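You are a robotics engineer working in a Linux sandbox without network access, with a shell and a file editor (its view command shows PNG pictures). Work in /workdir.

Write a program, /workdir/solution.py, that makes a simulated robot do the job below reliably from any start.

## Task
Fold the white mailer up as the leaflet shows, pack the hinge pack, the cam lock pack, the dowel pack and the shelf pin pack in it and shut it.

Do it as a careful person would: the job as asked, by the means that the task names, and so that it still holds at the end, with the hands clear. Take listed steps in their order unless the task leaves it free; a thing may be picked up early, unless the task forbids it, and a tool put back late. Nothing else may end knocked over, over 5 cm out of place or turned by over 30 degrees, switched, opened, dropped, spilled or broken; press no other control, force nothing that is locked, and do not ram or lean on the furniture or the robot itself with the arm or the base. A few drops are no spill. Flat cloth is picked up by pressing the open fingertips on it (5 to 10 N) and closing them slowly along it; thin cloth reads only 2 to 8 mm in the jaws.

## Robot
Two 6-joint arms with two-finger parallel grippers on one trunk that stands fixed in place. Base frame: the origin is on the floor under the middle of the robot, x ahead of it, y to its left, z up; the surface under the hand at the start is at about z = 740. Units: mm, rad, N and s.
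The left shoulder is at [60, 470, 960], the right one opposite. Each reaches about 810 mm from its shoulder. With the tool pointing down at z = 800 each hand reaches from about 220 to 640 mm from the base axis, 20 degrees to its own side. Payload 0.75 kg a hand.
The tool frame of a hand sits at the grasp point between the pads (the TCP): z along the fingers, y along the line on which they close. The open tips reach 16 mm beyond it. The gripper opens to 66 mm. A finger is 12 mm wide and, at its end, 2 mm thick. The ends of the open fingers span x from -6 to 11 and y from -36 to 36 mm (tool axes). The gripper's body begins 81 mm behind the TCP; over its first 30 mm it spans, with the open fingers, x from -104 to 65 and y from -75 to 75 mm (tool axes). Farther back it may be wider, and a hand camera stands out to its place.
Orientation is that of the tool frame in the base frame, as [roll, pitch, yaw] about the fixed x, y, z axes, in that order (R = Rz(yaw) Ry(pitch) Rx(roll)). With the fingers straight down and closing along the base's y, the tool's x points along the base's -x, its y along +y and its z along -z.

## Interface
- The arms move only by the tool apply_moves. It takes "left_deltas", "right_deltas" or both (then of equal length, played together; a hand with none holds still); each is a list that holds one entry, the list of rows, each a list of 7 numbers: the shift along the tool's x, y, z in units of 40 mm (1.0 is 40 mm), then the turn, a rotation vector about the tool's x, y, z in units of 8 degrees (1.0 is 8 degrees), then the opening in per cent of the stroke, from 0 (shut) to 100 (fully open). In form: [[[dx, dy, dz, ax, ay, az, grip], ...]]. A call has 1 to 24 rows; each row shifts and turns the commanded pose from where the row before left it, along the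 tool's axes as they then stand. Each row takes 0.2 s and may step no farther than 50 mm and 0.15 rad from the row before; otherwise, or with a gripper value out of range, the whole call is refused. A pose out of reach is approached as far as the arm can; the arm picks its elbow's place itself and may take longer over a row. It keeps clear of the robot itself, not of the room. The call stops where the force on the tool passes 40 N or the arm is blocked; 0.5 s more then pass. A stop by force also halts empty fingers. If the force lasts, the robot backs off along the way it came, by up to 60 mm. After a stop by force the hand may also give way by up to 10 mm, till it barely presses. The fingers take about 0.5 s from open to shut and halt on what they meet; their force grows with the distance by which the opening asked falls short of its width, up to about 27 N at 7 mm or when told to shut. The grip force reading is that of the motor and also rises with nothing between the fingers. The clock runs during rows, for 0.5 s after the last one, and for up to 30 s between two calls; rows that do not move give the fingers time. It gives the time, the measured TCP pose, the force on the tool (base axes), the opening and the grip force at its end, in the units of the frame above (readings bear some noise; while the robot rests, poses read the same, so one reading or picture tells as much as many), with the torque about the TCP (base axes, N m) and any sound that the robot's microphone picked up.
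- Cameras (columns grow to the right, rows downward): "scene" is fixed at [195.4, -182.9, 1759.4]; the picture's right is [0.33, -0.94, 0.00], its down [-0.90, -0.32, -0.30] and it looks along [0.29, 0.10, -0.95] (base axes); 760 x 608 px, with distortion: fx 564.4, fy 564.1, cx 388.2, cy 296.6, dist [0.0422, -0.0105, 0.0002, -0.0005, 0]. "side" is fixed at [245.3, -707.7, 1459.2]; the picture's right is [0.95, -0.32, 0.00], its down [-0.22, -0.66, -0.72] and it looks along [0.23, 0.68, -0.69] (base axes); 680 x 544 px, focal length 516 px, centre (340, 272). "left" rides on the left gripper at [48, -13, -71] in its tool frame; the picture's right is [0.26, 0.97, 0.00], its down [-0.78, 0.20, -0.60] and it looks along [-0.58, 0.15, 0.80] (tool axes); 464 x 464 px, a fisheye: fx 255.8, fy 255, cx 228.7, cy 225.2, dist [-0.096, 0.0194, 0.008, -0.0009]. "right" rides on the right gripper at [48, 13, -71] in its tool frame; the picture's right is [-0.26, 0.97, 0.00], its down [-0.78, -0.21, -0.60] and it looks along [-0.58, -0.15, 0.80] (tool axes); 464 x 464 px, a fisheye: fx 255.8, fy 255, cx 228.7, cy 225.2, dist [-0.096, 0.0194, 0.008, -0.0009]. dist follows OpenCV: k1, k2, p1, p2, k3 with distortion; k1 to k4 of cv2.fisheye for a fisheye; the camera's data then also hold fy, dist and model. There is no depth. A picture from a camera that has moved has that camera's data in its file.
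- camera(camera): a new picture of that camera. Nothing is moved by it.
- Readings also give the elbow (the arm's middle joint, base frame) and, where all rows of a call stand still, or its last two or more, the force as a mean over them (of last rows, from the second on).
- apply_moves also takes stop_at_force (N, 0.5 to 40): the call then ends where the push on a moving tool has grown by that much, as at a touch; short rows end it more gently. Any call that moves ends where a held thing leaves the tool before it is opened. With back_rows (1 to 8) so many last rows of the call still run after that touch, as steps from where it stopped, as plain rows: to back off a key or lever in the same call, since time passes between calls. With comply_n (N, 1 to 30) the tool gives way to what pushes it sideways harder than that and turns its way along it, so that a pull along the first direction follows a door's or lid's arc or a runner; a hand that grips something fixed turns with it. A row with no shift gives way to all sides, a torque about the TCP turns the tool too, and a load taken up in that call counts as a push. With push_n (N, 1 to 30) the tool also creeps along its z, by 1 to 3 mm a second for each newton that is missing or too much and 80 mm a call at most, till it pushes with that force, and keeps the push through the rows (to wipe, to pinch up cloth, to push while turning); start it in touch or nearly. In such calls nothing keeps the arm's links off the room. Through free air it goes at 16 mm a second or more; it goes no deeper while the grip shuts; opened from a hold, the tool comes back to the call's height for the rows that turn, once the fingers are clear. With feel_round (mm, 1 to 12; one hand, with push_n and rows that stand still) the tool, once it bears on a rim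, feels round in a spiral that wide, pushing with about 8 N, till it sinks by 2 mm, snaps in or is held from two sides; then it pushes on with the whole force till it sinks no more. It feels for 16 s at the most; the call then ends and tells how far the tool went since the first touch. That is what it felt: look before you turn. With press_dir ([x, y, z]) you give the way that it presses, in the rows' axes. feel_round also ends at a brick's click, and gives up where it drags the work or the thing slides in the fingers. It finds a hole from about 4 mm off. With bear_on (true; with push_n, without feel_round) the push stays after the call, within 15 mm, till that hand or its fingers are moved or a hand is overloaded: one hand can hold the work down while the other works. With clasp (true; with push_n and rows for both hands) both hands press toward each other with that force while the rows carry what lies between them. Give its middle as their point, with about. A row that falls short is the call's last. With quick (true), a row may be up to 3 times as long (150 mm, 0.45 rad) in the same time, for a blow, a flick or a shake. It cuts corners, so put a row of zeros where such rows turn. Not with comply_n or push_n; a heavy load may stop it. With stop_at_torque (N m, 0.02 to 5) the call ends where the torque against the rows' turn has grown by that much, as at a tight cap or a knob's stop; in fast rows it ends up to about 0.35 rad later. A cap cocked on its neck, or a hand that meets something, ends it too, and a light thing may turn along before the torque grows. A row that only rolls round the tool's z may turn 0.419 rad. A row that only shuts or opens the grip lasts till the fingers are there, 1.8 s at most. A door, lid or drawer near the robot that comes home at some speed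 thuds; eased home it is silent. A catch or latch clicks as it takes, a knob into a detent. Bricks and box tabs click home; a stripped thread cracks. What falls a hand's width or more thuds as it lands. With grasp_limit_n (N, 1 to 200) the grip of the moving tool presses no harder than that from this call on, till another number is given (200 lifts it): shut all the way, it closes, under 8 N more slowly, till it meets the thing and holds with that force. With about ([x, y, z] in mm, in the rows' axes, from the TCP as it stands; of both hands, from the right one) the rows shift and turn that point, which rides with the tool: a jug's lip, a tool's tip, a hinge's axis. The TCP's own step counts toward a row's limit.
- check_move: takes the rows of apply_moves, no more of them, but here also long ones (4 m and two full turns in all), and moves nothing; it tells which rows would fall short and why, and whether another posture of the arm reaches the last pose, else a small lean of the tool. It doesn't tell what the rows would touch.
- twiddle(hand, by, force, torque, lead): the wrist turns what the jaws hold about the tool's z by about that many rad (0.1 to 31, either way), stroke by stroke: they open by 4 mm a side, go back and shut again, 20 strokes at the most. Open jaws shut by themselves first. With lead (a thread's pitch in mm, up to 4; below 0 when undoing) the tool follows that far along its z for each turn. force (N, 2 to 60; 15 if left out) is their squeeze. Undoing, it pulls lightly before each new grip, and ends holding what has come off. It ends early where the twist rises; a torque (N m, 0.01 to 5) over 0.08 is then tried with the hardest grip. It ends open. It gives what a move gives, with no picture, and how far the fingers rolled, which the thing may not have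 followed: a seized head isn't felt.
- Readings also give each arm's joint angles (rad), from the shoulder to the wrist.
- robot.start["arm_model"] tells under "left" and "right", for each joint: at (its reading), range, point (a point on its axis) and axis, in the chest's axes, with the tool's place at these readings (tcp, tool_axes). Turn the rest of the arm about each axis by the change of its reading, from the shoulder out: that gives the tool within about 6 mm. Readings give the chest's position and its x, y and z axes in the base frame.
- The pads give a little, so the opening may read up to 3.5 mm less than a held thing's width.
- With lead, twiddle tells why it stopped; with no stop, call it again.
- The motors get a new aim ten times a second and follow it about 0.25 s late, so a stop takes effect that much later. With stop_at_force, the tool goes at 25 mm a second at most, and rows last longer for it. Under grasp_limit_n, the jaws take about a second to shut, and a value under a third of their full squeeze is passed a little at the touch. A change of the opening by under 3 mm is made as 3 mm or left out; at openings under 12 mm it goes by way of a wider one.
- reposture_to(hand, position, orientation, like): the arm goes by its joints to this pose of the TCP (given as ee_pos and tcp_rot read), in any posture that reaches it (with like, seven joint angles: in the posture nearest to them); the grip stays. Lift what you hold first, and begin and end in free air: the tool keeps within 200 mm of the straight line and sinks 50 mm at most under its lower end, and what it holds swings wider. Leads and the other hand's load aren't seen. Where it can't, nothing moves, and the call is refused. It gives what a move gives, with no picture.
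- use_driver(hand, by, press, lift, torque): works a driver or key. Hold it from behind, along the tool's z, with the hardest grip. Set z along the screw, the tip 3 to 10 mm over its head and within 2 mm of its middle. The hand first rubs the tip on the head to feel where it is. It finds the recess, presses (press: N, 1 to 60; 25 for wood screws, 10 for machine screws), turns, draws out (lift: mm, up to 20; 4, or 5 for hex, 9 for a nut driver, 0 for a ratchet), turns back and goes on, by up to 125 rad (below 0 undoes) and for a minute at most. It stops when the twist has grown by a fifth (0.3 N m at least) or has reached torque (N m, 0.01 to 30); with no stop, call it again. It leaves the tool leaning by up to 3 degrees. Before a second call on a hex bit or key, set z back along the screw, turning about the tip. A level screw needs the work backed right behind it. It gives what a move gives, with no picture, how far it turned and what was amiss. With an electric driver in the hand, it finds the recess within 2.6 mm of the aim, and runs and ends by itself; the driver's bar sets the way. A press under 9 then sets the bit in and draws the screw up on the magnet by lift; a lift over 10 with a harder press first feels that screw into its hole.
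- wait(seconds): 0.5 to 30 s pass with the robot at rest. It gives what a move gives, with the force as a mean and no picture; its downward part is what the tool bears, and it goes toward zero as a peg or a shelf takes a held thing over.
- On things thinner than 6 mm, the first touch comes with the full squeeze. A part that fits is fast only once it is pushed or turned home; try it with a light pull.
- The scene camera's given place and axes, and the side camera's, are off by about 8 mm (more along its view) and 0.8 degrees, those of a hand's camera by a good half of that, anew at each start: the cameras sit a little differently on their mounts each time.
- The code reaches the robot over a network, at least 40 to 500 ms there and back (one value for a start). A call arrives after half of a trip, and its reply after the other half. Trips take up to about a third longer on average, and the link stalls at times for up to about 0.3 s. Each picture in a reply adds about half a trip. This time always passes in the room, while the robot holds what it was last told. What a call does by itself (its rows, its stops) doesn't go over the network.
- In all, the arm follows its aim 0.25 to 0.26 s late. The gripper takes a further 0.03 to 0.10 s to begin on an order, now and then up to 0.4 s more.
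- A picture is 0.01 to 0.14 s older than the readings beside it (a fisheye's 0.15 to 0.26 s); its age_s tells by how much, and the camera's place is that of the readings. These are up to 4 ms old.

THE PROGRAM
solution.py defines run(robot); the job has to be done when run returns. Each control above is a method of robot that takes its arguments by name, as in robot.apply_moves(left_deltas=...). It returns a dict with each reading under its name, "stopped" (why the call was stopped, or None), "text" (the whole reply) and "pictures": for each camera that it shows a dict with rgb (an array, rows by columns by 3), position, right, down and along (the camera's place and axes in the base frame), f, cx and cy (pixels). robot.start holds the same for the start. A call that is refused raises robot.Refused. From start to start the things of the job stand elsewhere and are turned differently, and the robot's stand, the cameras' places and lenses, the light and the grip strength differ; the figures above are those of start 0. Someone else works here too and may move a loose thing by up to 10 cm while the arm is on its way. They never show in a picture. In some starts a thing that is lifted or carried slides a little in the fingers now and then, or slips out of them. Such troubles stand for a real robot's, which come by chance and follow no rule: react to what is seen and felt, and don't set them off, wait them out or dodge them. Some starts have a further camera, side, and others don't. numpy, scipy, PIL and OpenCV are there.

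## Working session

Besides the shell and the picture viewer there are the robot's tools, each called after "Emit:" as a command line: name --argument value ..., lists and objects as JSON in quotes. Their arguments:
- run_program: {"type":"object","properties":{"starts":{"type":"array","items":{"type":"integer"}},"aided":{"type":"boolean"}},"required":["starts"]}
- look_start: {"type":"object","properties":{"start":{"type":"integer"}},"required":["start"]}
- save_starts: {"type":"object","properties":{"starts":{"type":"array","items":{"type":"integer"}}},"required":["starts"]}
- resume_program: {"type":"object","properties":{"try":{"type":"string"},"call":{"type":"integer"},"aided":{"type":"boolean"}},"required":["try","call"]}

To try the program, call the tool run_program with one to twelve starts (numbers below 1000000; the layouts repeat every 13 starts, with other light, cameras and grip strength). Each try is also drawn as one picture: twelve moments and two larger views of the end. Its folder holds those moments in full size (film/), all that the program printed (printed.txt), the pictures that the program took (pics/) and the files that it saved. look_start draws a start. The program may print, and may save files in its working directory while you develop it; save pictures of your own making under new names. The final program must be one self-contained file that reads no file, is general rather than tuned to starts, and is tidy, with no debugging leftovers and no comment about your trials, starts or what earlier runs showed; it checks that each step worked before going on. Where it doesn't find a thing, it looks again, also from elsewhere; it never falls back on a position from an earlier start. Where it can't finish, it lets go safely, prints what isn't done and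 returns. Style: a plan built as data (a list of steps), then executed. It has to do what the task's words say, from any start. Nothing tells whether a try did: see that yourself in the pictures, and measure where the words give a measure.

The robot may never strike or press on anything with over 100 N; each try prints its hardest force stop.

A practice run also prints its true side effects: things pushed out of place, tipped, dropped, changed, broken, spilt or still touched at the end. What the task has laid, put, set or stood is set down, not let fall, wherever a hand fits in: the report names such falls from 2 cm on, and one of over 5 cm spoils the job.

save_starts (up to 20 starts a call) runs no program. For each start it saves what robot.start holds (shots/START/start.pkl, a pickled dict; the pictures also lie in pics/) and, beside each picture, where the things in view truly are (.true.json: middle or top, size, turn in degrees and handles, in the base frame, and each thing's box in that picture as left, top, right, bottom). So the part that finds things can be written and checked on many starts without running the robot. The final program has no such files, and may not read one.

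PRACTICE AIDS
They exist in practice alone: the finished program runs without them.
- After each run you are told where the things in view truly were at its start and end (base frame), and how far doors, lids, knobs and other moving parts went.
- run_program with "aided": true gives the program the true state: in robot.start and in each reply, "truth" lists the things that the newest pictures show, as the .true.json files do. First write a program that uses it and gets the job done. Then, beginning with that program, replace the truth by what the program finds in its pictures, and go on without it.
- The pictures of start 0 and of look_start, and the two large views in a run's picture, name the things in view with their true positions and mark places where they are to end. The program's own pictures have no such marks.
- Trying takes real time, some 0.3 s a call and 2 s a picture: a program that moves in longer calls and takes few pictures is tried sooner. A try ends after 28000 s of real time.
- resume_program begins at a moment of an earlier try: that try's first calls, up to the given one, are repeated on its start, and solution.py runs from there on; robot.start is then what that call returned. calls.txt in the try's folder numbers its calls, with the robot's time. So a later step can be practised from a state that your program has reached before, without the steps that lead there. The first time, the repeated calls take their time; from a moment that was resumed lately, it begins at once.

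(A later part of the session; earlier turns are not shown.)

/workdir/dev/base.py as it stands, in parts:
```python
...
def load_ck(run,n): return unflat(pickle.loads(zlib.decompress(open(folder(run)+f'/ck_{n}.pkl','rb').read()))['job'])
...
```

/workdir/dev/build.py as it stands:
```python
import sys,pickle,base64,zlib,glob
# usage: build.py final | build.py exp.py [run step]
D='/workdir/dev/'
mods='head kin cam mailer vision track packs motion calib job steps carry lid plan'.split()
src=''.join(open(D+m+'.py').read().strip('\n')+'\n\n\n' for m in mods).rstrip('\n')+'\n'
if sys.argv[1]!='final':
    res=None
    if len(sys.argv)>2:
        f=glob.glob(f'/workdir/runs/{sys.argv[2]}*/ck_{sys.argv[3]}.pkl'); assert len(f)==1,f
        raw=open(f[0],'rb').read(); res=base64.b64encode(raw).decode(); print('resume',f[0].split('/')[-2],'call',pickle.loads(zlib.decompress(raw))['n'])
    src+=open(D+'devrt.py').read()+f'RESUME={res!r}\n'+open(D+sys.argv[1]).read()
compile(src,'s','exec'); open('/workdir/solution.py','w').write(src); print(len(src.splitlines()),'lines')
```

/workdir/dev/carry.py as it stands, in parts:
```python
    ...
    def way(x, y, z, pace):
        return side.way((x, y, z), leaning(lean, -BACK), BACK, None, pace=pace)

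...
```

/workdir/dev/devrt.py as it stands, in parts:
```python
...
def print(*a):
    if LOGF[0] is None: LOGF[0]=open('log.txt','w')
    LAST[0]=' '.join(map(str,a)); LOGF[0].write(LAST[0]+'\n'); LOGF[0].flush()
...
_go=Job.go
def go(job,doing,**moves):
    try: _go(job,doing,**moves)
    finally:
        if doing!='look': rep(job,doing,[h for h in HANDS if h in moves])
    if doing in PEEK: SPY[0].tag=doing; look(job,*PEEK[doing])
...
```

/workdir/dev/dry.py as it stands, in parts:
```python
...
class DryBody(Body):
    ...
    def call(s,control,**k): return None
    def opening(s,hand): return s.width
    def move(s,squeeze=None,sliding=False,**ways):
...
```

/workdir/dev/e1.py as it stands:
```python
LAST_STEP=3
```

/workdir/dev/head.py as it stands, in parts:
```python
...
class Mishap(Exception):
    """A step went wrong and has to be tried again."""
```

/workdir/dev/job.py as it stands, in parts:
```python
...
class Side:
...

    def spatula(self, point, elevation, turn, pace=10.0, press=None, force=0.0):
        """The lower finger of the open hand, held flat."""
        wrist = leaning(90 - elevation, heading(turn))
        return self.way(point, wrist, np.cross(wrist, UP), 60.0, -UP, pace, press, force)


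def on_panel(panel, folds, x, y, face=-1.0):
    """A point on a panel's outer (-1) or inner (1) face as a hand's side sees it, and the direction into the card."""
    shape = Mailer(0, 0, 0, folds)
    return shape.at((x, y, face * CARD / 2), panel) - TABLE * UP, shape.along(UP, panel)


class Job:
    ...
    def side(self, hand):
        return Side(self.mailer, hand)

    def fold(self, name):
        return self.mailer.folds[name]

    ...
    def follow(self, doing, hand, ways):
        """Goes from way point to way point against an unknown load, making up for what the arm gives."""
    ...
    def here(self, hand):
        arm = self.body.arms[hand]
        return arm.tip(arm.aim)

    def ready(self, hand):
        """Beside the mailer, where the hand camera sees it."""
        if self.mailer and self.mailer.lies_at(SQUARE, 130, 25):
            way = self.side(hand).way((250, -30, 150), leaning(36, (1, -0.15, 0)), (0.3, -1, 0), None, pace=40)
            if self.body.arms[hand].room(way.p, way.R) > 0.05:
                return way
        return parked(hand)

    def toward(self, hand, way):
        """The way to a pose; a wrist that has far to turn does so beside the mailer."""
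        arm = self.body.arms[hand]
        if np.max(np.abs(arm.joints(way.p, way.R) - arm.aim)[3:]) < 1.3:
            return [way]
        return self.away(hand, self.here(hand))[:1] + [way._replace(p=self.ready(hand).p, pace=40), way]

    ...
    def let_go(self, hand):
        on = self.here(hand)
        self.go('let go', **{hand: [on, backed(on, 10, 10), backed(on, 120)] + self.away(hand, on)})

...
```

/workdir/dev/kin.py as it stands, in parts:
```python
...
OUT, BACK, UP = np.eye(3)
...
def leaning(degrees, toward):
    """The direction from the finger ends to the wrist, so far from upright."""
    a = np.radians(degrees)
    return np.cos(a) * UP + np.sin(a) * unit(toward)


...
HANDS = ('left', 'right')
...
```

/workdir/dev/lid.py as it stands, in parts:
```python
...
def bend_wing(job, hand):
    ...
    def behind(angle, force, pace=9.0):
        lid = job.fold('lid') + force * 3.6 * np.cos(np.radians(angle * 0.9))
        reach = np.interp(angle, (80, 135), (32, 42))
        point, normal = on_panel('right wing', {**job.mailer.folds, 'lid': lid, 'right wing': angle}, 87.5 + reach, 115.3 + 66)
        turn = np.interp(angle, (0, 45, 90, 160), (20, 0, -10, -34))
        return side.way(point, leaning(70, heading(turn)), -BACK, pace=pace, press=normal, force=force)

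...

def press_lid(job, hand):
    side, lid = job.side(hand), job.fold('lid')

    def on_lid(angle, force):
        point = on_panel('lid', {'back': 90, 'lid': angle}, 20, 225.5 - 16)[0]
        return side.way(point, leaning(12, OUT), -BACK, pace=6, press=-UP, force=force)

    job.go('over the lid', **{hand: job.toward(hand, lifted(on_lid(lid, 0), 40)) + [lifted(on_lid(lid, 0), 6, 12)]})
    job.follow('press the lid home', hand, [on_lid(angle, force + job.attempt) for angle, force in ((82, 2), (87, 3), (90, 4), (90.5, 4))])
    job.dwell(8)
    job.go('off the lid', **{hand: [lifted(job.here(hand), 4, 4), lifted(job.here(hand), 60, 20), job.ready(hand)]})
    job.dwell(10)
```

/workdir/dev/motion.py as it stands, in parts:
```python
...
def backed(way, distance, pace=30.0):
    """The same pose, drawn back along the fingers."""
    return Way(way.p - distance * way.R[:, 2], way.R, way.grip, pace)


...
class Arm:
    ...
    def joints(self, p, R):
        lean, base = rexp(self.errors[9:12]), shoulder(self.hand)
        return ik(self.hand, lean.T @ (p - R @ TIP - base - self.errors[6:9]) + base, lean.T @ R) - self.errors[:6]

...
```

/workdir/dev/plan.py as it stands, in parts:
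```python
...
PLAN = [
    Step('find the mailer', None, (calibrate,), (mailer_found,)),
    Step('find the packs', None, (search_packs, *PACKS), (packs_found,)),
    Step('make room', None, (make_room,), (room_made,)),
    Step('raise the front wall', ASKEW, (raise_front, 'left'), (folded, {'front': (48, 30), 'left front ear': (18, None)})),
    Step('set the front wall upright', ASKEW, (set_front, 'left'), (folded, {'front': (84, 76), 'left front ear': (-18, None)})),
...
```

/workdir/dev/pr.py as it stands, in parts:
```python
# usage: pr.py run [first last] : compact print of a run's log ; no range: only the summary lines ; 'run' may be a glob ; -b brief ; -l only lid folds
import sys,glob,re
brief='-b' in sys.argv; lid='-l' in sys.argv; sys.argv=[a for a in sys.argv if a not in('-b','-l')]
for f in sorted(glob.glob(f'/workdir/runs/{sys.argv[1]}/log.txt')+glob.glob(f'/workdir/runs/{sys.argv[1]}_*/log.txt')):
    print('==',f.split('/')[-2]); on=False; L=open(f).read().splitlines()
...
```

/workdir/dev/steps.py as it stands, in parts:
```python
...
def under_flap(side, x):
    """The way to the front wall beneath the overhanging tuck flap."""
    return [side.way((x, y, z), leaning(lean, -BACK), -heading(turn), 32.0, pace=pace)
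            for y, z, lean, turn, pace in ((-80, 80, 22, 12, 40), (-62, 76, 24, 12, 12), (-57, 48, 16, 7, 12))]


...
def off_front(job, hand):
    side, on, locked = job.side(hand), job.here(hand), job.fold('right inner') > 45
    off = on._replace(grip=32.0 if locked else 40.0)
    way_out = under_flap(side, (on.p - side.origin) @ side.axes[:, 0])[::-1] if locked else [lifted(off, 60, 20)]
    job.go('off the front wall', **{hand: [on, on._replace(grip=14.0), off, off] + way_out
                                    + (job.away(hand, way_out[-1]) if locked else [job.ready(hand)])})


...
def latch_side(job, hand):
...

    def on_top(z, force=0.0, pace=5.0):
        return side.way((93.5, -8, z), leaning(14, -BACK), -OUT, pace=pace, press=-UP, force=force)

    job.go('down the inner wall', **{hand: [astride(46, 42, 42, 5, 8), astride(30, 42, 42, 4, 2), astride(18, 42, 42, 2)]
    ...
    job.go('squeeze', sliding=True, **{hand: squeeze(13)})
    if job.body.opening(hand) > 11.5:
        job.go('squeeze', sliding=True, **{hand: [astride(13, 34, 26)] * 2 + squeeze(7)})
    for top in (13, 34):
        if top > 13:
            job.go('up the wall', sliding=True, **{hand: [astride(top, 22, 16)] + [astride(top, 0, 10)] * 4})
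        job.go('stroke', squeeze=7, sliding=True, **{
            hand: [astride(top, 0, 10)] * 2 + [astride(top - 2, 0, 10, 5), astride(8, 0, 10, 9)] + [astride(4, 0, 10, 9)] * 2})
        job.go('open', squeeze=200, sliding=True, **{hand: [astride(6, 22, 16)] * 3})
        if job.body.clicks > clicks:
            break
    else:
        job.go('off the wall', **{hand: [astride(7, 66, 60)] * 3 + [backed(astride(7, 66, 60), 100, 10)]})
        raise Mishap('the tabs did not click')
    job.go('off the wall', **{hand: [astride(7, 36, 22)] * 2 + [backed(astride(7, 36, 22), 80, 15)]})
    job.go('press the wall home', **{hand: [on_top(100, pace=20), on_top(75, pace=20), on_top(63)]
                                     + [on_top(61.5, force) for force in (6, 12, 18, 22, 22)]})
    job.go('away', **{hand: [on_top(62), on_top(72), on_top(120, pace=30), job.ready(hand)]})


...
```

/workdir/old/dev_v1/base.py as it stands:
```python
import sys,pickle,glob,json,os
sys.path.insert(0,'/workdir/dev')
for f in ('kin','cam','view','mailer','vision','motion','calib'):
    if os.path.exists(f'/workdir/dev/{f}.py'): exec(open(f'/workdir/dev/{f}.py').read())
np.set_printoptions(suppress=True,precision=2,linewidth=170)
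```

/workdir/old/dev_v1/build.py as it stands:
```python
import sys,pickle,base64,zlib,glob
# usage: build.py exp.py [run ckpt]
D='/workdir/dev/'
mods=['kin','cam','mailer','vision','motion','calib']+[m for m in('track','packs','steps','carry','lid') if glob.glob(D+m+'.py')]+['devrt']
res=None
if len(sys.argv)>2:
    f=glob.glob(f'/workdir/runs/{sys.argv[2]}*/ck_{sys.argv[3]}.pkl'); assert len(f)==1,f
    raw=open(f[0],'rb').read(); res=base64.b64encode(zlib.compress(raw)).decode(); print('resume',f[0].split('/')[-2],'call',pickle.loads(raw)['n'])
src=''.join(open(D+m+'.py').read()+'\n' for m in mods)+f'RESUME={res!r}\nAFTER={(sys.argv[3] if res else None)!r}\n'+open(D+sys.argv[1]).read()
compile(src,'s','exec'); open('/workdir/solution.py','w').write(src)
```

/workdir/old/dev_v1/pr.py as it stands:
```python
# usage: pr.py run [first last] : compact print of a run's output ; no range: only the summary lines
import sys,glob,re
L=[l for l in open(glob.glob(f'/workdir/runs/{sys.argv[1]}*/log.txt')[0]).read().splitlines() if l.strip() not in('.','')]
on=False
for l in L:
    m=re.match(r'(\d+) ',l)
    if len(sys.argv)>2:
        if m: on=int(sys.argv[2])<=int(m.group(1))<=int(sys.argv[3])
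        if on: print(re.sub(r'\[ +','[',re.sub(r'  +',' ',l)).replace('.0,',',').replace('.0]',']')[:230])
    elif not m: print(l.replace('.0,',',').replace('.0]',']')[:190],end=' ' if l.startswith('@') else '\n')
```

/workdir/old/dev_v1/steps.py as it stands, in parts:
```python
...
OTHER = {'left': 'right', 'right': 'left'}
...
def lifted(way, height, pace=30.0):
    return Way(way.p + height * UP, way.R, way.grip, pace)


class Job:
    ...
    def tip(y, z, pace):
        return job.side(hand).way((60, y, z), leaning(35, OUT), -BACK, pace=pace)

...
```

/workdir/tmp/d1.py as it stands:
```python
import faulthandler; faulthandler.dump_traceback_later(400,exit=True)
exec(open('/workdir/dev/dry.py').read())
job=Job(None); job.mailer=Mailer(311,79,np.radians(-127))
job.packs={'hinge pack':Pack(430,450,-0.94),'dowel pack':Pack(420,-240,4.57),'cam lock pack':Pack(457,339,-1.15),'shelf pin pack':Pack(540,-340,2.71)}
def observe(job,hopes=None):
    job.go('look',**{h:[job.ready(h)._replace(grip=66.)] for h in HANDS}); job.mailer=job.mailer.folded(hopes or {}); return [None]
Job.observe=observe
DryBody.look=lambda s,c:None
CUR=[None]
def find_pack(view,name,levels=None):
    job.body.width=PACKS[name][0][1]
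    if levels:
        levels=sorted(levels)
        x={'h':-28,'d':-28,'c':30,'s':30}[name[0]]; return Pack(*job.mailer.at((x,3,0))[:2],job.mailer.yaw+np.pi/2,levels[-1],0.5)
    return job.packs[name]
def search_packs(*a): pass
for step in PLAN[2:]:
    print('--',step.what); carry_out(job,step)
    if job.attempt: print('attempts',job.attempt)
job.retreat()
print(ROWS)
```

```bash
cd /workdir; python3 dev/pr.py 067_start11 205 236 | cut -c1-200;  python3 dev/pr.py 067_start11 @13 26 -l | grep -v "front wall\|bear down"; python3 dev/pr.py 067_start12 @13 16 -l | grep -v "front wall\|bear down"
```

```text
== 067_start11
205 lift the mailer | r [53 -53 58] e[1 -2 1] F[5 -4 1] o2 M[371 -3 752] -89 t10 back=76 front=86 lfe=82 lid=8 rbe=76 rfe=83
206 under the side flap | l [-187 -34 31] e[-3 4 -2] F[-5 -2 2] o60 M[374 -6 752] -90 t10 front=86 lbe=80 lfe=82 rbe=76 rfe=83
207 set the mailer down | r [55 -57 37] e[3 -1 0] F[2 -1 14] o2 M[371 -5 741] -90 t0 front=91 lbe=80 lfe=82 li=2 lo=6 lt=3 rbe=76 rfe=83
208 lift the side flap | l [-74 -33 131] e[5 -3 3] F[-3 -2 2] o60 M[371 -5 741] -90 t0 front=91 lbe=89 lfe=89 li=6 lo=88 lt=7 rbe=76 rfe=83
210 ease off | l [-247 -30 151] e[3 0 1] F[1 4 -1] o60 M[371 -5 741] -90 t0 back=75 front=91 lfe=87 lid=8 rbe=76 rfe=83
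212 behind the side flap | l [-218 -8 40] e[2 0 1] F[0 0 1] o50 M[371 -5 741] -90 t0 back=75 front=91 lfe=87 lo=48 rbe=76 rfe=83
213 roll | l [-113 -10 87] e[4 -2 -1] F[-6 -3 0] o50 M[371 -5 741] -90 t0 front=91 lbe=91 lfe=90 li=8 lo=90 lt=10 rbe=76 rfe=83
214 roll | l [-88 -10 57] e[2 -2 -3] F[-3 -2 5] o46 M[371 -5 741] -90 t0 front=91 lbe=98 lfe=90 li=29 lo=90 lt=65 rbe=76 rfe=83
216 off the front wall | r [250 -30 150] e[0 0 0] F[-2 5 0] o40 M[371 -5 741] -90 t0 back=76 front=87 lbe=99 lfe=90 li=29 lo=90 lt=67 lid=8
217 stand the back wall up | r [62 31 199] e[2 1 -1] F[-4 6 1] o0 M[368 -6 741] -91 t0 front=87 lbe=90 lfe=90 li=26 lo=90 lt=70 lid=11
218 off the lid | r [251 -29 153] e[1 1 3] F[-1 4 -1] o0 M[368 -6 741] -91 t0 back=87 front=87 lbe=90 lfe=90 li=25 lo=90 lt=71 lid=9
219 down the inner wall | l [-75 -8 16] e[4 0 3] F[-4 -3 3] o42 M[368 -6 741] -91 t0 back=86 front=86 lbe=90 lfe=90 li=45 lo=90 lt=98 lid=9
220 squeeze | l [-89 -8 17] e[7 0 4] F[6 2 0] o8 M[369 -10 742] -90 t0 back=86 front=86 lbe=90 lfe=90 li=109 lo=90 lt=71 lid=8
 [221] ['heard: click, click']
221 stroke | l [-90 -8 6] e[5 0 2] F[2 1 12] o9 M[370 -8 742] -90 t0 back=87 front=87 lbe=90 lfe=90 li=100 lo=90 lt=81 lid=8
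222 open | l [-92 -8 5] e[1 0 -1] F[-2 -2 1] o22 M[370 -8 741] -90 t0 back=87 front=87 lbe=90 lfe=90 li=98 lo=90 lt=81 lid=8
223 off the wall | l [-88 -23 84] e[1 1 -2] F[1 1 -3] o36 M[370 -8 741] -90 t0 back=87 front=87 lbe=90 lfe=90 li=98 lo=90 lt=81 lid=8
227 press the wall home | l [-107 -22 35] e[-14 -14 -27] F[0 0 1] o0 M[406 -11 742] -70 t0 back=88 front=88 lbe=90 lfe=90 li=98 lo=90 lt=81 lid=7
229 away | l [-247 -30 150] e[3 0 0] F[2 4 -1] o0 M[406 -11 742] -70 t0 lbe=90 lfe=90 li=98 lo=90 lt=81 rfe=83
 see 233 c0.41 M(396 -12 -69) off(-10 -1 0.6) front=97 back=79 lid=16 lfe=83/90 lbe=94/90 lo=89/90 lt=87/81 li=87/98!
@8 roll the left side wall: call 233, 694 s, attempts 1
235 pinch the front wall | l [-22 -60 36] e[2 -1 -1] F[-2 0 2] o2 M[396 -14 743] -69 t1 back=88 front=88 lbe=90 li=98 lo=90 lt=81 lid=7 rbe=75 rfe=83
236 lift the mailer | l [-22 -56 45] e[2 -1 -2] F[-5 -3 0] o2 M[371 -2 748] -90 t3 back=88 front=88 lbe=90 li=98 lo=90 lt=81 lid=7 rbe=75 rfe=83
== 067_start11
338 behind the wing | l [-111 68 130] e[3 -1 2] F[1 0 2] o0 M[371 -2 741] -90 t0 lt=81
341 bend the wing | l [-69 61 130] e[-18 24 4] F[-9 -2 4] o0 M[374 -5 741] -92 t0 lw=51 lt=84 lid=16
344 ease off | l [-248 -28 150] e[2 2 0] F[1 3 -2] o0 M[362 2 741] -85 t0 li=95 lid=9
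 see 350 c0.49 M(362 5 -85) off(0 3 0.2) lid=9 lw=29/28
354 behind the wing | l [-117 48 128] e[3 0 2] F[-2 -3 2] o0 M[362 2 741] -85 t0 lw=28
357 bend the wing | l [-42 26 125] e[7 -10 -1] F[-4 -2 0] o0 M[362 2 741] -85 t0 lw=150 lid=2
360 ease off | l [-246 -30 151] e[4 0 1] F[1 4 -2] o0 M[362 2 741] -85 t0 li=95 lid=6
 see 366 c0.53 M(361 3 -85) off(-1 1 0.0) lid=5 lw=68/68
370 behind the wing | l [-113 32 124] e[2 0 0] F[-2 -2 2] o0 M[361 2 741] -85 t0 lw=68
372 bend the wing | l [-42 39 127] e[6 -6 0] F[-4 -3 2] o0 M[361 2 741] -85 t0 lw=165 lid=2
375 ease off | l [-246 -30 149] e[4 0 -1] F[1 4 -2] o0 M[361 2 741] -85 t0 li=95 lid=6
 see 381 c0.51 M(361 2 -85) off(0 0 -0.4) lid=5 lw=97/98
@14 fold the left wing: call 381, 1194 s, attempts 3
386 pinch the flap | r [54 40 186] e[0 -4 -1] F[3 -4 1] o2 M[363 1 741] -86 t0 li=95 lw=98 lid=8 flap=-2
388 bend the flap | r [53 22 165] e[-1 -7 -2] F[1 -3 2] o2 M[363 2 741] -85 t0 li=95 lw=98 lid=10 flap=88
== 067_start12
326 behind the wing | l [-116 72 130] e[-3 1 2] F[-2 -5 1] o0 M[372 -1 741] -88 t0
329 bend the wing | l [-69 58 130] e[-18 19 3] F[-9 -1 3] o0 M[372 -1 741] -88 t0 lw=51 lid=17
332 ease off | l [-253 -28 151] e[-3 2 1] F[1 5 -2] o0 M[363 5 741] -83 t0 lid=9
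 see 338 c0.61 M(363 7 -83) off(-1 2 0.0) lid=10 lw=29/28
341 lift the mailer | l [-27 -57 45] e[-3 -2 -2] F[-6 -4 1] o2 M[369 0 745] -90 t3 lid=9
342 set the mailer down | l [-29 -58 38] e[-5 1 1] F[1 2 10] o2 M[371 2 743] -90 t1 lid=9
 see 348 c0.58 M(370 4 -89) off(-1 2 0.5) lid=9
352 behind the wing | l [-123 50 126] e[-3 1 0] F[-2 -4 3] o0 M[371 2 741] -89 t0 lw=28
355 bend the wing | l [-56 43 128] e[-7 6 2] F[-4 -5 3] o0 M[371 2 741] -89 t0 lw=157
```

```bash
cd /workdir; grep -n -A14 "def pin_side" old/dev_v1/lid.py | cut -c1-200; grep -l "pin" runs/0[456]*/log.txt | tail -8; grep -h -E "^[0-9]+ (pin|unpin|off the wall)" runs/05[5-9]*/log.txt runs/06[0-3]*/log.txt | grep -v "off the wall"| cut -c1-100 | tail -12
```

```text
59:def pin_side(job, hand, force=26.0):
60-    job.hold(hand, (94, 10), leaning(48, OUT), force=force, level=62.0)
61-
62-
63-def tuck_lid(job, hand, x=-28.0):
64-    """The jaws go over the lid's front crease: one finger steers the tuck flap in while the other brings the lid down."""
65-    side = job.side(hand)
66-
67-    def jaws(point, finger, lean, grip, push):
68-        wrist = leaning(lean, -BACK) + 0.3 * OUT
69-        way = side.way(point, wrist, np.cross(wrist, leaning(90 + lean, -BACK)), grip, finger, 7.0)
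70-        return way._replace(push=side.axes @ (0.0, *push))
71-
72-    def on_flap(lid, flap, push=(0.0, 0.0)):
73-        lean = lid - np.degrees(np.arccos((29 * np.sin(np.radians(flap)) + 2) / 42))
runs/067_start1/log.txt
runs/067_start11/log.txt
runs/067_start12/log.txt
runs/067_start2/log.txt
runs/067_start3/log.txt
runs/067_start5/log.txt
runs/067_start7/log.txt
runs/067_start9/log.txtgrep: runs/05[5-9]*/log.txt: No such file or directory
grep: runs/06[0-3]*/log.txt: No such file or directory
```

```bash
cd /workdir; cat > tmp/j1.py <<'E'
exec(open('/workdir/dev/base.py').read())
for run in ('067_start11','067_start12','067_start2'):
    job=load_ck(run,7)
    for hand in HANDS:
        arm=job.body.arms[hand]; side=job.side(hand)
        a=backed(side.way((100.5-11,-8,7),leaning(0,OUT)-0.2*BACK,BACK,36),80); b=side.way((93.5,-8,100),leaning(14,-BACK),-OUT,press=-UP)
        print(run,hand,arm.errors[:6],arm.joints(a.p,a.R),arm.joints(b.p,b.R))
E
python3 tmp/j1.py; sed -n '222,230p' runs/067_start11/calls.txt | cut -c1-150
```

```text
067_start11 left [ 0.01  0.    0.   -0.04  0.01  0.01] [ 0.99  0.5   1.62 -0.16  0.92 -2.02] [ 0.97  0.47  1.61 -0.2   0.92  2.69]
067_start11 right [ 0.01  0.   -0.01 -0.04  0.01 -0.06] [ 0.98  0.48  1.66 -0.17  0.9  -1.97] [ 0.96  0.45  1.65 -0.21  0.9   2.74]
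067_start12 left [ 0.   -0.    0.   -0.02  0.02 -0.03] [ 1.01  0.5   1.63 -0.2   0.9  -1.98] [ 0.99  0.47  1.62 -0.24  0.91  2.73]
067_start12 right [-0.01 -0.01 -0.    0.05 -0.03 -0.05] [ 1.01  0.51  1.61 -0.27  0.96 -1.98] [ 0.99  0.49  1.6  -0.31  0.97  2.73]
067_start2 left [-0.    0.   -0.    0.02 -0.03 -0.05] [ 1.01  0.51  1.61 -0.22  0.96 -1.97] [ 0.99  0.48  1.6  -0.27  0.96  2.74]
067_start2 right [ 0.   -0.   -0.   -0.02  0.    0.02] [ 1.    0.48  1.65 -0.2   0.91 -2.03] [ 0.98  0.46  1.64 -0.24  0.92  2.68]
222 664.0 s apply_moves
223 666.5 s apply_moves
224 672.4 s apply_moves
225 678.1 s apply_moves
226 683.8 s apply_moves
227 685.4 s apply_moves
228 691.1 s apply_moves
229 692.5 s apply_moves
230 694.4 s apply_moves
```

```bash
cd /workdir/dev; python3 - <<'E'
def sub(f,a,b):
    s=open(f).read(); assert s.count(a)==1,(f,a,s.count(a)); open(f,'w').write(s.replace(a,b))
sub('devrt.py','''def go(job,doing,**moves):
''','''SPLIT=set()
def go(job,doing,**moves):
    hs=[h for h in HANDS if h in moves]
    if doing in SPLIT and len(hs)==1 and len(moves[hs[0]])>1:
        for w in moves[hs[0]]: go(job,doing,**{**moves,hs[0]:[w]})
        return
''')
sub('steps.py','''    def on_top(z, force=0.0, pace=5.0):
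        return side.way((93.5, -8, z), leaning(14, -BACK), -OUT, pace=pace, press=-UP, force=force)
''','''    def on_top(x, z, force=0.0, pace=5.0):
        return side.way((x, -12, z), leaning(22, -BACK), OUT, pace=pace, press=-UP, force=force)
''')
sub('steps.py','''        job.go('open', squeeze=200,''','''        x = side.place_of(job.body.arms[hand].tip())[0] - 1.0
        job.go('open', squeeze=200,''')
sub('steps.py','''    job.go('press the wall home', **{hand: [on_top(100, pace=20), on_top(75, pace=20), on_top(63)]
                                     + [on_top(61.5, force) for force in (6, 12, 18, 22, 22)]})
    job.go('away', **{hand: [on_top(62), on_top(72), on_top(120, pace=30), job.ready(hand)]})
''','''    job.go('over the wall', **{hand: [on_top(x, 90, pace=20)]})
    job.follow('press the wall home', hand, [on_top(x, 72, pace=10), on_top(x, 63), on_top(x, 61.5, 10), on_top(x, 61.5, 21)])
    job.go('away', **{hand: [on_top(x, 62), on_top(x, 72), on_top(x, 120, pace=30), job.ready(hand)]})
''')
sub('steps.py','''under_flap(side, (on.p - side.origin) @ side.axes[:, 0])[::-1]''','''under_flap(side, side.place_of(on)[0])[::-1]''')
sub('job.py','''    def spatula(self''','''    def place_of(self, way):
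        return (way.p - self.origin) @ self.axes

    def spatula(self''')
s=open('lid.py').read(); i=s.index('def tuck_lid'); j=s.index('def press_lid')
s=s[:i]+'''def pin_wall(job, hand):
    """Feels for the top of a side wall, from the outside in, and bears down on it."""
    side = job.side(hand)

    def on_top(x, z, force=0.0, pace=5.0):
        return side.way((x, -15, z), leaning(38, OUT), -BACK, pace=pace, press=-UP, force=force)

    job.go('beside the wall', **{hand: job.toward(hand, backed(on_top(95, 76), 60, 40)) + [on_top(95, 76, pace=15)]})
    for x in (94.5, 91.0):
        job.follow('pin the wall', hand, [on_top(x, 70), on_top(x, 66), on_top(x, 61.5, 4), on_top(x, 61.5, 14)])
        if side.place_of(job.body.arms[hand].tip())[2] > 55:
            return
        job.go('off the wall', **{hand: [on_top(108, 50), on_top(108, 76)]})
    raise Mishap('the top of the side wall was missed')


def tuck_lid(job, hand, x=-28.0):
    """The jaws go over the lid's front crease: one finger steers the tuck flap in while the other brings the lid down."""
    side = job.side(hand)

    def jaws(point, finger, lean, grip, push):
        wrist = leaning(lean, -BACK) + 0.3 * OUT
        way = side.way(point, wrist, np.cross(wrist, leaning(90 + lean, -BACK)), grip, finger, 7.0)
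        return way._replace(push=side.axes @ (0.0, *push))

    def on_flap(lid, flap, push=(0.0, 0.0)):
        lean = lid - np.degrees(np.arccos((29 * np.sin(np.radians(flap)) + 2) / 42))
        return jaws(on_panel('flap', {'back': 90, 'lid': lid, 'flap': flap}, x, 225.5 + 29)[0], -BACK, max(lean, 0), 42.0, push)

    def on_lid(lid, lean, grip, force):
        point, normal = on_panel('lid', {'back': 90, 'lid': lid}, x, 225.5 - 40)
        return jaws(point, BACK, lean, grip, force * normal[1:])

    pin_wall(job, OTHER[hand])
    first = on_flap(job.fold('lid'), job.fold('flap'))
    over = lifted(first, 22, 30)
    job.go('over the flap', **{hand: job.toward(hand, over._replace(p=over.p + side.axes @ (190, -20, 0))) + [over, lifted(first, 6, 10)]})
    job.follow('steer the flap in', hand, [on_flap(*pose) for pose in (
        (10, 68), (18, 77, (0, -1)), (27, 86, (0, -2)), (36, 95, (0, -2)), (44, 104, (2, -3)), (50, 112, (3, -3)), (55, 117, (3, -3)),
        (60, 118, (3, -3)), (65, 116, (3, -3)), (69, 112, (2, -3))) if pose[0] > job.fold('lid')])
    job.follow('bring the lid down', hand, [on_lid(70, 20, 54, 5), on_lid(71, 16, 66, 6), on_lid(76, 10, 66, 7), on_lid(80, 6, 66, 8)])
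    job.go('off the lid', **{hand: [lifted(job.here(hand), 6, 4), lifted(job.here(hand), 75, 12), job.ready(hand)]})
    job.let_go(OTHER[hand])


'''+s[j:]; open('lid.py','w').write(s)
sub('lid.py','reach = np.interp(angle, (80, 135), (32, 42))','reach = 38.0')
sub('lid.py','turn = np.interp(angle, (0, 45, 90, 160), (20, 0, -10, -34))','turn = np.interp(angle, (-26, 10, 160), (8, -26, -34))')
E
cd /workdir; python3 - <<'E'
s=open('/workdir/tmp/d1.py').read()
s=s.replace("for step in PLAN[2:]:","import sys\nfor k,step in list(enumerate(PLAN))[2:]:\n    VERBOSE[0]=str(k) in sys.argv")
open('/workdir/tmp/d1.py','w').write(s)
E
sed -i 's/def opening(s,hand)/def reposture(s,hand,way): s.arms[hand].aim=s.arms[hand].reading=s.arms[hand].joints(way.p,way.R)\n    def opening(s,hand)/' dev/dry.py; python3 tmp/d1.py 8 14 17 | sed -n '/roll the left/,/roll the right/p;/fold the left wing/,/fold the tuck/p;/tuck the lid/,/over the flap/p' | cut -c1-150
```

```text
-- roll the left side wall
pinch the front wall   r rows  37 room 0.39(j5) step 0.15 table 111 plat  46 hands 211 body - fingers 1 front
lift the mailer        r rows   6 room 0.42(j5) step 0.04 table 115 plat  51 hands 211 body - fingers 1 front
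under the side flap    l rows  15 room 0.64(j1) step 0.17 table  20 plat  88 hands 172 body - fingers -
set the mailer down    r rows  14 room 0.39(j5) step 0.04 table 111 plat  46 hands 165 body - fingers 0 front
lift the side flap     l rows  18 room 0.66(j1) step 0.03 table  27 plat  92 hands  52 body - fingers -
ease off               l rows  14 room 0.74(j4) step 0.15 table  79 plat  96 hands  67 body - fingers -
behind the side flap   l rows  30 room 0.36(j4) step 0.09 table 108 plat  53 hands 153 body - fingers -
roll                   l rows  21 room 0.37(j4) step 0.01 table 112 plat  53 hands  74 body - fingers -
roll                   l rows  10 room 0.48(j4) step 0.02 table 123 plat  53 hands  33 body - fingers 8 left front ear
off the front wall     r rows  28 room 0.47(j5) step 0.15 table 113 plat  59 hands  31 body - fingers 0 front
stand the back wall up r rows  24 room 0.63(j1) step 0.20 table 190 plat 110 hands 108 body - fingers 0 flap
off the lid            r rows  16 room 0.69(j1) step 0.23 table 180 plat  97 hands 110 body - fingers 1 flap
down the inner wall    l rows  21 room 0.52(j4) step 0.02 table  88 plat  49 hands 251 body - fingers 0 left front ear
squeeze                l rows   8 room 0.55(j1) step 0.02 table  88 plat  49 hands 255 body - fingers 0 left front ear
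squeeze                l rows  12 room 0.53(j1) step 0.02 table  82 plat  49 hands 255 body - fingers 0 left front ear
stroke                 l rows   7 room 0.55(j1) step 0.01 table  79 plat  49 hands 267 body - fingers 0 left front ear
open                   l rows   3 room 0.55(j1) step 0.01 table  81 plat  49 hands 264 body - fingers 0 left front ear
off the wall           l rows   8 room 0.54(j1) step 0.03 table  82 plat  45 hands 260 body - fingers 4 left front ear
over the wall          l rows  25 room 0.72(j1) step 0.07 table 151 plat  55 hands 232 body - fingers -
press the wall home    l rows   2 room 0.72(j1) step 0.02 table 133 plat  61 hands 234 body - fingers -
press the wall home    l rows   2 room 0.70(j1) step 0.01 table 124 plat  61 hands 236 body - fingers -
press the wall home    l rows   1 room 0.70(j1) step 0.00 table 122 plat  61 hands 236 body - fingers 11 left front ear
press the wall home    l rows   1 room 0.70(j1) step 0.00 table 122 plat  61 hands 236 body - fingers 11 left front ear
away                   l rows  17 room 0.70(j1) step 0.12 table 123 plat  61 hands 229 body - fingers 11 left front ear
look                   l+r rows   1 room 0.74(j4) step 0.00 table 180 plat  97 hands 442 body - fingers -
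-- roll the right side wall
-- fold the left wing
pinch the front wall   r rows  49 room 0.15(j5) step 0.15 table 111 plat  24 hands 197 body 18 lid fingers 0 front
bear down              r rows   2 room 0.47(j5) step 0.00 table 112 plat  61 hands 201 body 18 lid fingers 0 front
behind the wing        l rows  10 room 0.56(j1) step 0.11 table  88 plat 113 hands 128 body - fingers -
bend the wing          l rows  48 room 0.18(j3) step 0.03 table  74 plat  54 hands  47 body - fingers 0 left wing
ease off               l rows  23 room 0.16(j3) step 0.20 table  77 plat  55 hands  49 body - fingers -
off the front wall     r rows  46 room 0.15(j5) step 0.15 table 111 plat  24 hands 218 body 18 lid fingers 0 front
look                   l+r rows   1 room 0.74(j4) step 0.00 table 180 plat  97 hands 442 body - fingers -
-- fold the tuck flap
-- tuck the lid in
beside the wall        l rows   8 room 0.57(j4) step 0.10 table 106 plat  98 hands 317 body 19 flap fingers -
pin the wall           l rows   2 room 0.56(j4) step 0.01 table 100 plat 113 hands 316 body 15 flap fingers 9 left top
pin the wall           l rows   1 room 0.56(j4) step 0.02 table  96 plat 113 hands 316 body 13 flap fingers 5 left top
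pin the wall           l rows   2 room 0.55(j4) step 0.01 table  92 plat 113 hands 315 body 11 flap fingers 1 left top
pin the wall           l rows   1 room 0.55(j4) step 0.00 table  92 plat 113 hands 315 body 11 flap fingers 1 left top
over the flap          r rows  23 room 0.40(j1) step 0.25 table 186 plat 101 hands  61 body - fingers 2 flap
```

```bash
cd /workdir; sed -i 's/leaning(38, OUT), -BACK, pace=pace, press=-UP/leaning(44, OUT), -BACK, pace=pace, press=-UP/' dev/lid.py; echo "SPLIT={'bend the wing'}" > dev/e1.py; python3 dev/build.py e1.py 067_start12 13
```

```text
resume 067_start12 call 322
1923 lines
```

Emit:
resume_program --try "067_start12" --call 322 --aided true

```text
start 12: the program ran to its end; ended at 1115 s after 94 calls; force stops 0; side effects: none; picture: runs/068_start12/film.png
truly, at the start (base frame, mm): white mailer middle [334.0, -58.0, 741.0], turned -102.0 degrees; hinge pack middle [334.0, 317.0, 751.0], turned -4.0 degrees; white mailer inside top [338.0, -59.0, 743.0], turned -102.0 degrees; cam lock pack middle [534.0, 303.0, 749.0], turned 19.0 degrees; dowel pack middle [509.0, -427.0, 749.0], turned -140.0 degrees; shelf pin pack middle [469.0, -291.0, 748.0], turned 36.0 degrees; white mailer left inner wall middle [375.0, 130.0, 741.0], turned to 0.0 degrees (shut 90.0, open 0.0); white mailer left wall top middle [368.0, 99.0, 741.0], turned to 0.0 degrees (shut 90.0, open 0.0); white mailer left front ear middle [277.0, 77.0, 741.0], turned to -0.0 degrees (shut 90.0, open 0.0); white mailer left outer wall middle [361.0, 67.0, 741.0], turned to -0.0 degrees (shut 90.0, open 0.0); white mailer left back ear middle [442.0, 41.0, 741.0], turned to 0.0 degrees (shut 90.0, open 0.0); white mailer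 front wall middle [250.0, -40.0, 741.0], turned to 0.0 degrees (shut 90.0, open 0.0); white mailer right outer wall middle [307.0, -184.0, 741.0], turned to -0.0 degrees (shut 90.0, open 0.0); white mailer right wall top middle [300.0, -216.0, 741.0], turned to 0.0 degrees (shut 90.0, open 0.0); white mailer right front ear middle [226.0, -158.0, 741.0], turned to -0.0 degrees (shut 90.0, open 0.0); white mailer right back ear middle [392.0, -193.0, 741.0], turned to 0.0 degrees (shut 90.0, open 0.0)
truly, at the end (base frame, mm): white mailer middle [374.0, 1.0, 741.0], turned -89.0 degrees; hinge pack middle [375.0, 31.0, 754.0], turned -179.0 degrees; white mailer inside top [378.0, 1.0, 743.0], turned -89.0 degrees; cam lock pack middle [378.0, -28.0, 752.0], turned 1.0 degrees; dowel pack middle [373.0, 31.0, 774.0], turned 1.0 degrees; shelf pin pack middle [375.0, -28.0, 769.0], turned -179.0 degrees; white mailer right wall top middle [376.0, -94.0, 801.0], turned to 90.0 degrees (shut 90.0, open 0.0); white mailer left wall top middle [373.0, 97.0, 801.0], turned to 88.9 degrees (shut 90.0, open 0.0); white mailer right outer wall middle [376.0, -97.0, 771.0], turned to 89.5 degrees (shut 90.0, open 0.0); white mailer right front ear middle [344.0, -94.0, 770.0], turned to 89.5 degrees (shut 90.0, open 0.0); white mailer left outer wall middle [373.0, 100.0, 771.0], turned to 89.5 degrees (shut 90.0, open 0.0); white mailer right lid wing middle [376.0, -85.0, 778.0], turned to 91.4 degrees (shut 90.0, open 0.0); white mailer right inner wall middle [376.0, -90.0, 772.0], turned to 89.3 degrees (shut 90.0, open 0.0); white mailer left front ear middle [341.0, 96.0, 770.0], turned to 89.5 degrees (shut 90.0, open 0.0); white mailer left lid wing middle [373.0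, 89.0, 778.0], turned to 89.3 degrees (shut 90.0, open 0.0); white mailer left inner wall middle [373.0, 93.0, 772.0], turned to 90.4 degrees (shut 90.0, open 0.0)
truly, parts that move: white mailer left inner wall turns from 90 (shut) to 0 (open) degrees: 0 at the start, 0 to 113.2 on the way, 90.4 at the end; white mailer left wall top turns from 90 (shut) to 0 (open) degrees: 0 at the start, -0.8 to 97 on the way, 88.9 at the end; white mailer left front ear turns from 90 (shut) to 0 (open) degrees: -0 at the start, -37.9 to 138.5 on the way, 89.5 at the end; white mailer left outer wall turns from 90 (shut) to 0 (open) degrees: -0 at the start, -0.2 to 90.5 on the way, 89.5 at the end; white mailer left back ear turns from 90 (shut) to 0 (open) degrees: 0 at the start, -7.3 to 133.8 on the way, 89.5 at the end; white mailer front wall turns from 90 (shut) to 0 (open) degrees: 0 at the start, 0 to 141.4 on the way, 89.2 at the end; white mailer right outer wall turns from 90 (shut) to 0 (open) degrees: -0 at the start, -0 to 90.4 on the way, 89.5 at the end; white mailer right wall top turns from 90 (shut) to 0 (open) degrees: 0 at the start, 0 to 98.6 on the way, 90 at the end
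@18 press the lid shut: call 416, 1114 s, attempts 1
```

```bash
cd /workdir; python3 dev/pr.py 068 323 420 -l | grep -v "front wall\|bear down" | sed 's/ t0//; s/ 741\]/]/' | cut -c1-130
```

```text
== 068_start12
326 behind the wing | l [-122 74 130] e[-3 1 2] F[-1 -4 2] o0 M[373 0] -89
327 bend the wing | l [-128 38 119] e[-3 -6 -6] F[2 6 -2] o0 M[373 0 742] -89 lw=14
328 bend the wing | l [-127 24 117] e[-3 -5 -4] F[1 5 -2] o0 M[373 0 742] -88 lw=29
329 bend the wing | l [-119 13 117] e[-2 -4 -1] F[1 5 -4] o0 M[372 0] -88 lw=49
330 bend the wing | l [-103 8 119] e[-1 -3 1] F[-5 -2 2] o0 M[372 0] -88 lw=74
331 bend the wing | l [-86 11 124] e[-1 -1 3] F[-5 -2 2] o0 M[372 0] -88 lw=100
332 bend the wing | l [-73 20 128] e[-2 0 4] F[-6 -3 3] o0 M[372 0] -88 lw=118 lid=5
333 bend the wing | l [-66 34 128] e[-6 4 2] F[-5 -3 3] o0 M[372 0] -88 lw=134
334 bend the wing | l [-60 45 129] e[-5 4 3] F[-5 -4 2] o0 M[373 0] -88 lw=151
336 ease off | l [-251 -30 152] e[-1 0 2] F[2 4 -1] o0 M[373 0] -88 lid=3
 see 342 c0.60 M(372 1 -88) off(-1 1 -0.3) lid=3 lw=89/89
@14 fold the left wing: call 342, 925 s, attempts 1
347 pinch the flap | r [53 52 187] e[-1 1 -1] F[3 -5 1] o2 M[374 0] -88 lw=89 lid=3
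349 bend the flap | r [52 33 168] e[-2 -2 -1] F[5 -4 4] o2 M[374 0] -88 lid=6 flap=90
351 ease off | r [52 38 178] e[-2 0 -2] F[1 -1 -4] o24 M[374 0] -88 lw=89 lid=4 flap=51
352 off the flap | r [247 -30 150] e[-3 0 0] F[-1 4 -1] o24 M[374 0] -88 lw=89 lid=4
 see 358 c0.56 M(374 1 -88) off(0 1 -0.2) lid=5 flap=54
@15 fold the tuck flap: call 358, 981 s, attempts 1
362 behind the wing | r [116 72 127] e[-2 -2 0] F[2 -5 2] o0 M[376 0] -89 lw=89
363 bend the wing | r [123 41 119] e[-3 -5 -6] F[-1 5 -4] o0 M[375 0 742] -89 lw=89 rw=15
364 bend the wing | r [122 27 117] e[-3 -4 -4] F[0 6 -3] o0 M[375 0 742] -89 lw=89 rw=31
365 bend the wing | r [113 14 117] e[-4 -5 -2] F[0 4 -4] o0 M[375 0 742] -89 lw=89 rw=54
366 bend the wing | r [98 9 119] e[-4 -4 -1] F[4 -1 -3] o0 M[375 1 742] -89 rw=78
367 bend the wing | r [80 12 124] e[-5 -2 1] F[4 -3 1] o0 M[375 1 742] -89 lid=5 rw=103
368 bend the wing | r [68 22 128] e[-3 0 3] F[5 -4 2] o0 M[375 1] -89 rw=120 flap=51
369 bend the wing | r [61 35 129] e[0 3 3] F[5 -4 2] o0 M[375 1] -89 rw=136 flap=51
370 bend the wing | r [55 47 130] e[1 5 3] F[4 -5 2] o0 M[375 1] -89 lid=-3 rw=154 flap=51
372 ease off | r [249 -29 150] e[-1 1 0] F[1 -1 -3] o0 M[375 1] -89 lw=89 lid=2
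 see 378 c0.58 M(375 2 -89) off(0 1 0.5) lid=2 rw=93/91
@16 fold the right wing: call 378, 1037 s, attempts 1
379 beside the wall | l [-97 -15 80] e[-2 0 3] F[-3 -3 2] o0 M[375 1] -89 lw=89 lid=2 flap=51
380 pin the wall | l [-96 -13 74] e[-1 2 2] F[-3 -2 2] o0 M[375 1] -89 lw=89 lid=2 flap=51
381 pin the wall | l [-96 -15 67] e[-2 0 -1] F[-2 -2 2] o0 M[375 1] -89 lw=89 lid=2 flap=51
382 pin the wall | l [-95 -16 62] e[-1 -1 -1] F[-2 -1 6] o0 M[375 1] -89 lw=89 lid=2 flap=51
383 pin the wall | l [-97 -15 62] e[-2 0 -1] F[3 1 13] o0 M[375 1 742] -89 t1 lw=89 lid=2 flap=51
384 over the flap | r [-29 53 199] e[-2 2 5] F[-2 1 0] o42 M[375 1 742] -89 lw=89 lid=2 flap=51
385 steer the flap in | r [-28 36 177] e[0 5 1] F[-7 8 4] o42 M[375 1] -89 lw=89 lid=10 flap=64
386 steer the flap in | r [-28 15 164] e[0 0 0] F[-6 7 5] o42 M[375 1] -89 lw=89 lid=19 flap=74
387 steer the flap in | r [-29 -3 146] e[-1 -3 -2] F[-4 4 4] o42 M[375 1] -89 lw=89 lid=30 rw=91 flap=84
388 steer the flap in | r [-30 -16 128] e[-2 -6 -3] F[-6 3 4] o42 M[375 1] -89 lw=89 lid=40 rw=91 flap=90
389 steer the flap in | r [-30 -16 116] e[-2 0 1] F[-3 -1 5] o43 M[375 1] -89 lw=89 lid=45 rw=91 flap=104
390 steer the flap in | r [-30 -19 103] e[-2 -2 -2] F[-8 -1 4] o43 M[375 1] -89 lw=89 lid=54 flap=113
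391 steer the flap in | r [-25 -13 97] e[3 6 -1] F[-5 0 1] o42 M[375 1] -89 lw=89 lid=50 flap=126
392 steer the flap in | r [-25 -15 92] e[3 6 2] F[-7 2 2] o42 M[375 1] -89 lw=89 lid=54 flap=127
393 steer the flap in | r [-25 -18 85] e[3 6 1] F[-6 2 1] o42 M[375 1] -89 lw=89 lid=60 flap=126
394 steer the flap in | r [-24 -23 77] e[4 5 -2] F[-8 5 1] o42 M[375 1] -89 lw=89 lid=67 flap=123
395 bring the lid down | r [-24 -34 71] e[4 0 -5] F[5 0 3] o52 M[375 1] -89 lw=89 lid=73 flap=102
396 bring the lid down | r [-28 -48 69] e[0 -7 -6] F[6 -1 4] o66 M[375 1] -89 lw=89 lid=76 flap=101
397 bring the lid down | r [-30 -50 69] e[-2 -6 -4] F[5 -2 3] o66 M[375 1] -89 lw=89 lid=79 flap=99
398 bring the lid down | r [-29 -50 69] e[-1 -5 -2] F[6 -4 3] o66 M[375 1] -89 lw=89 lid=82 flap=97
399 off the lid | r [248 -30 149] e[-2 0 -1] F[-1 4 -1] o66 M[374 1] -89 lw=89 lid=82 flap=97
400 let go | l [-253 -29 153] e[-3 1 3] F[1 5 -2] o0 M[374 1] -89 lw=89 rw=91
 see 404 c0.62 M(374 3 -89) off(0 2 0.3) lid=81 flap=94
@17 tuck the lid in: call 404, 1081 s, attempts 1
405 over the lid | r [17 -36 83] e[-3 1 0] F[-1 0 1] o0 M[374 1] -89 lw=89 lid=82 rw=91 flap=97
406 press the lid home | r [18 -37 73] e[-2 0 -2] F[-1 1 3] o0 M[374 1] -89 lw=89 lid=82 rw=91 flap=97
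407 press the lid home | r [19 -37 66] e[-1 0 -1] F[-1 0 4] o0 M[374 1] -89 lw=89 lid=86 rw=91 flap=93
408 press the lid home | r [20 -37 61] e[0 0 -1] F[-1 1 3] o0 M[374 1] -89 lw=89 lid=89 rw=91 flap=91
409 press the lid home | r [20 -37 61] e[0 0 0] F[-2 1 4] o0 M[374 1] -89 lw=89 lid=89 rw=91 flap=91
411 off the lid | r [248 -29 150] e[-2 1 0] F[-2 4 -1] o0 M[374 1] -89 lw=89 rw=91
 see 416 c0.66 M(374 3 -89) off(0 2 0.4) lid=89 flap=89
@18 press the lid shut: call 416, 1114 s, attempts 1
```

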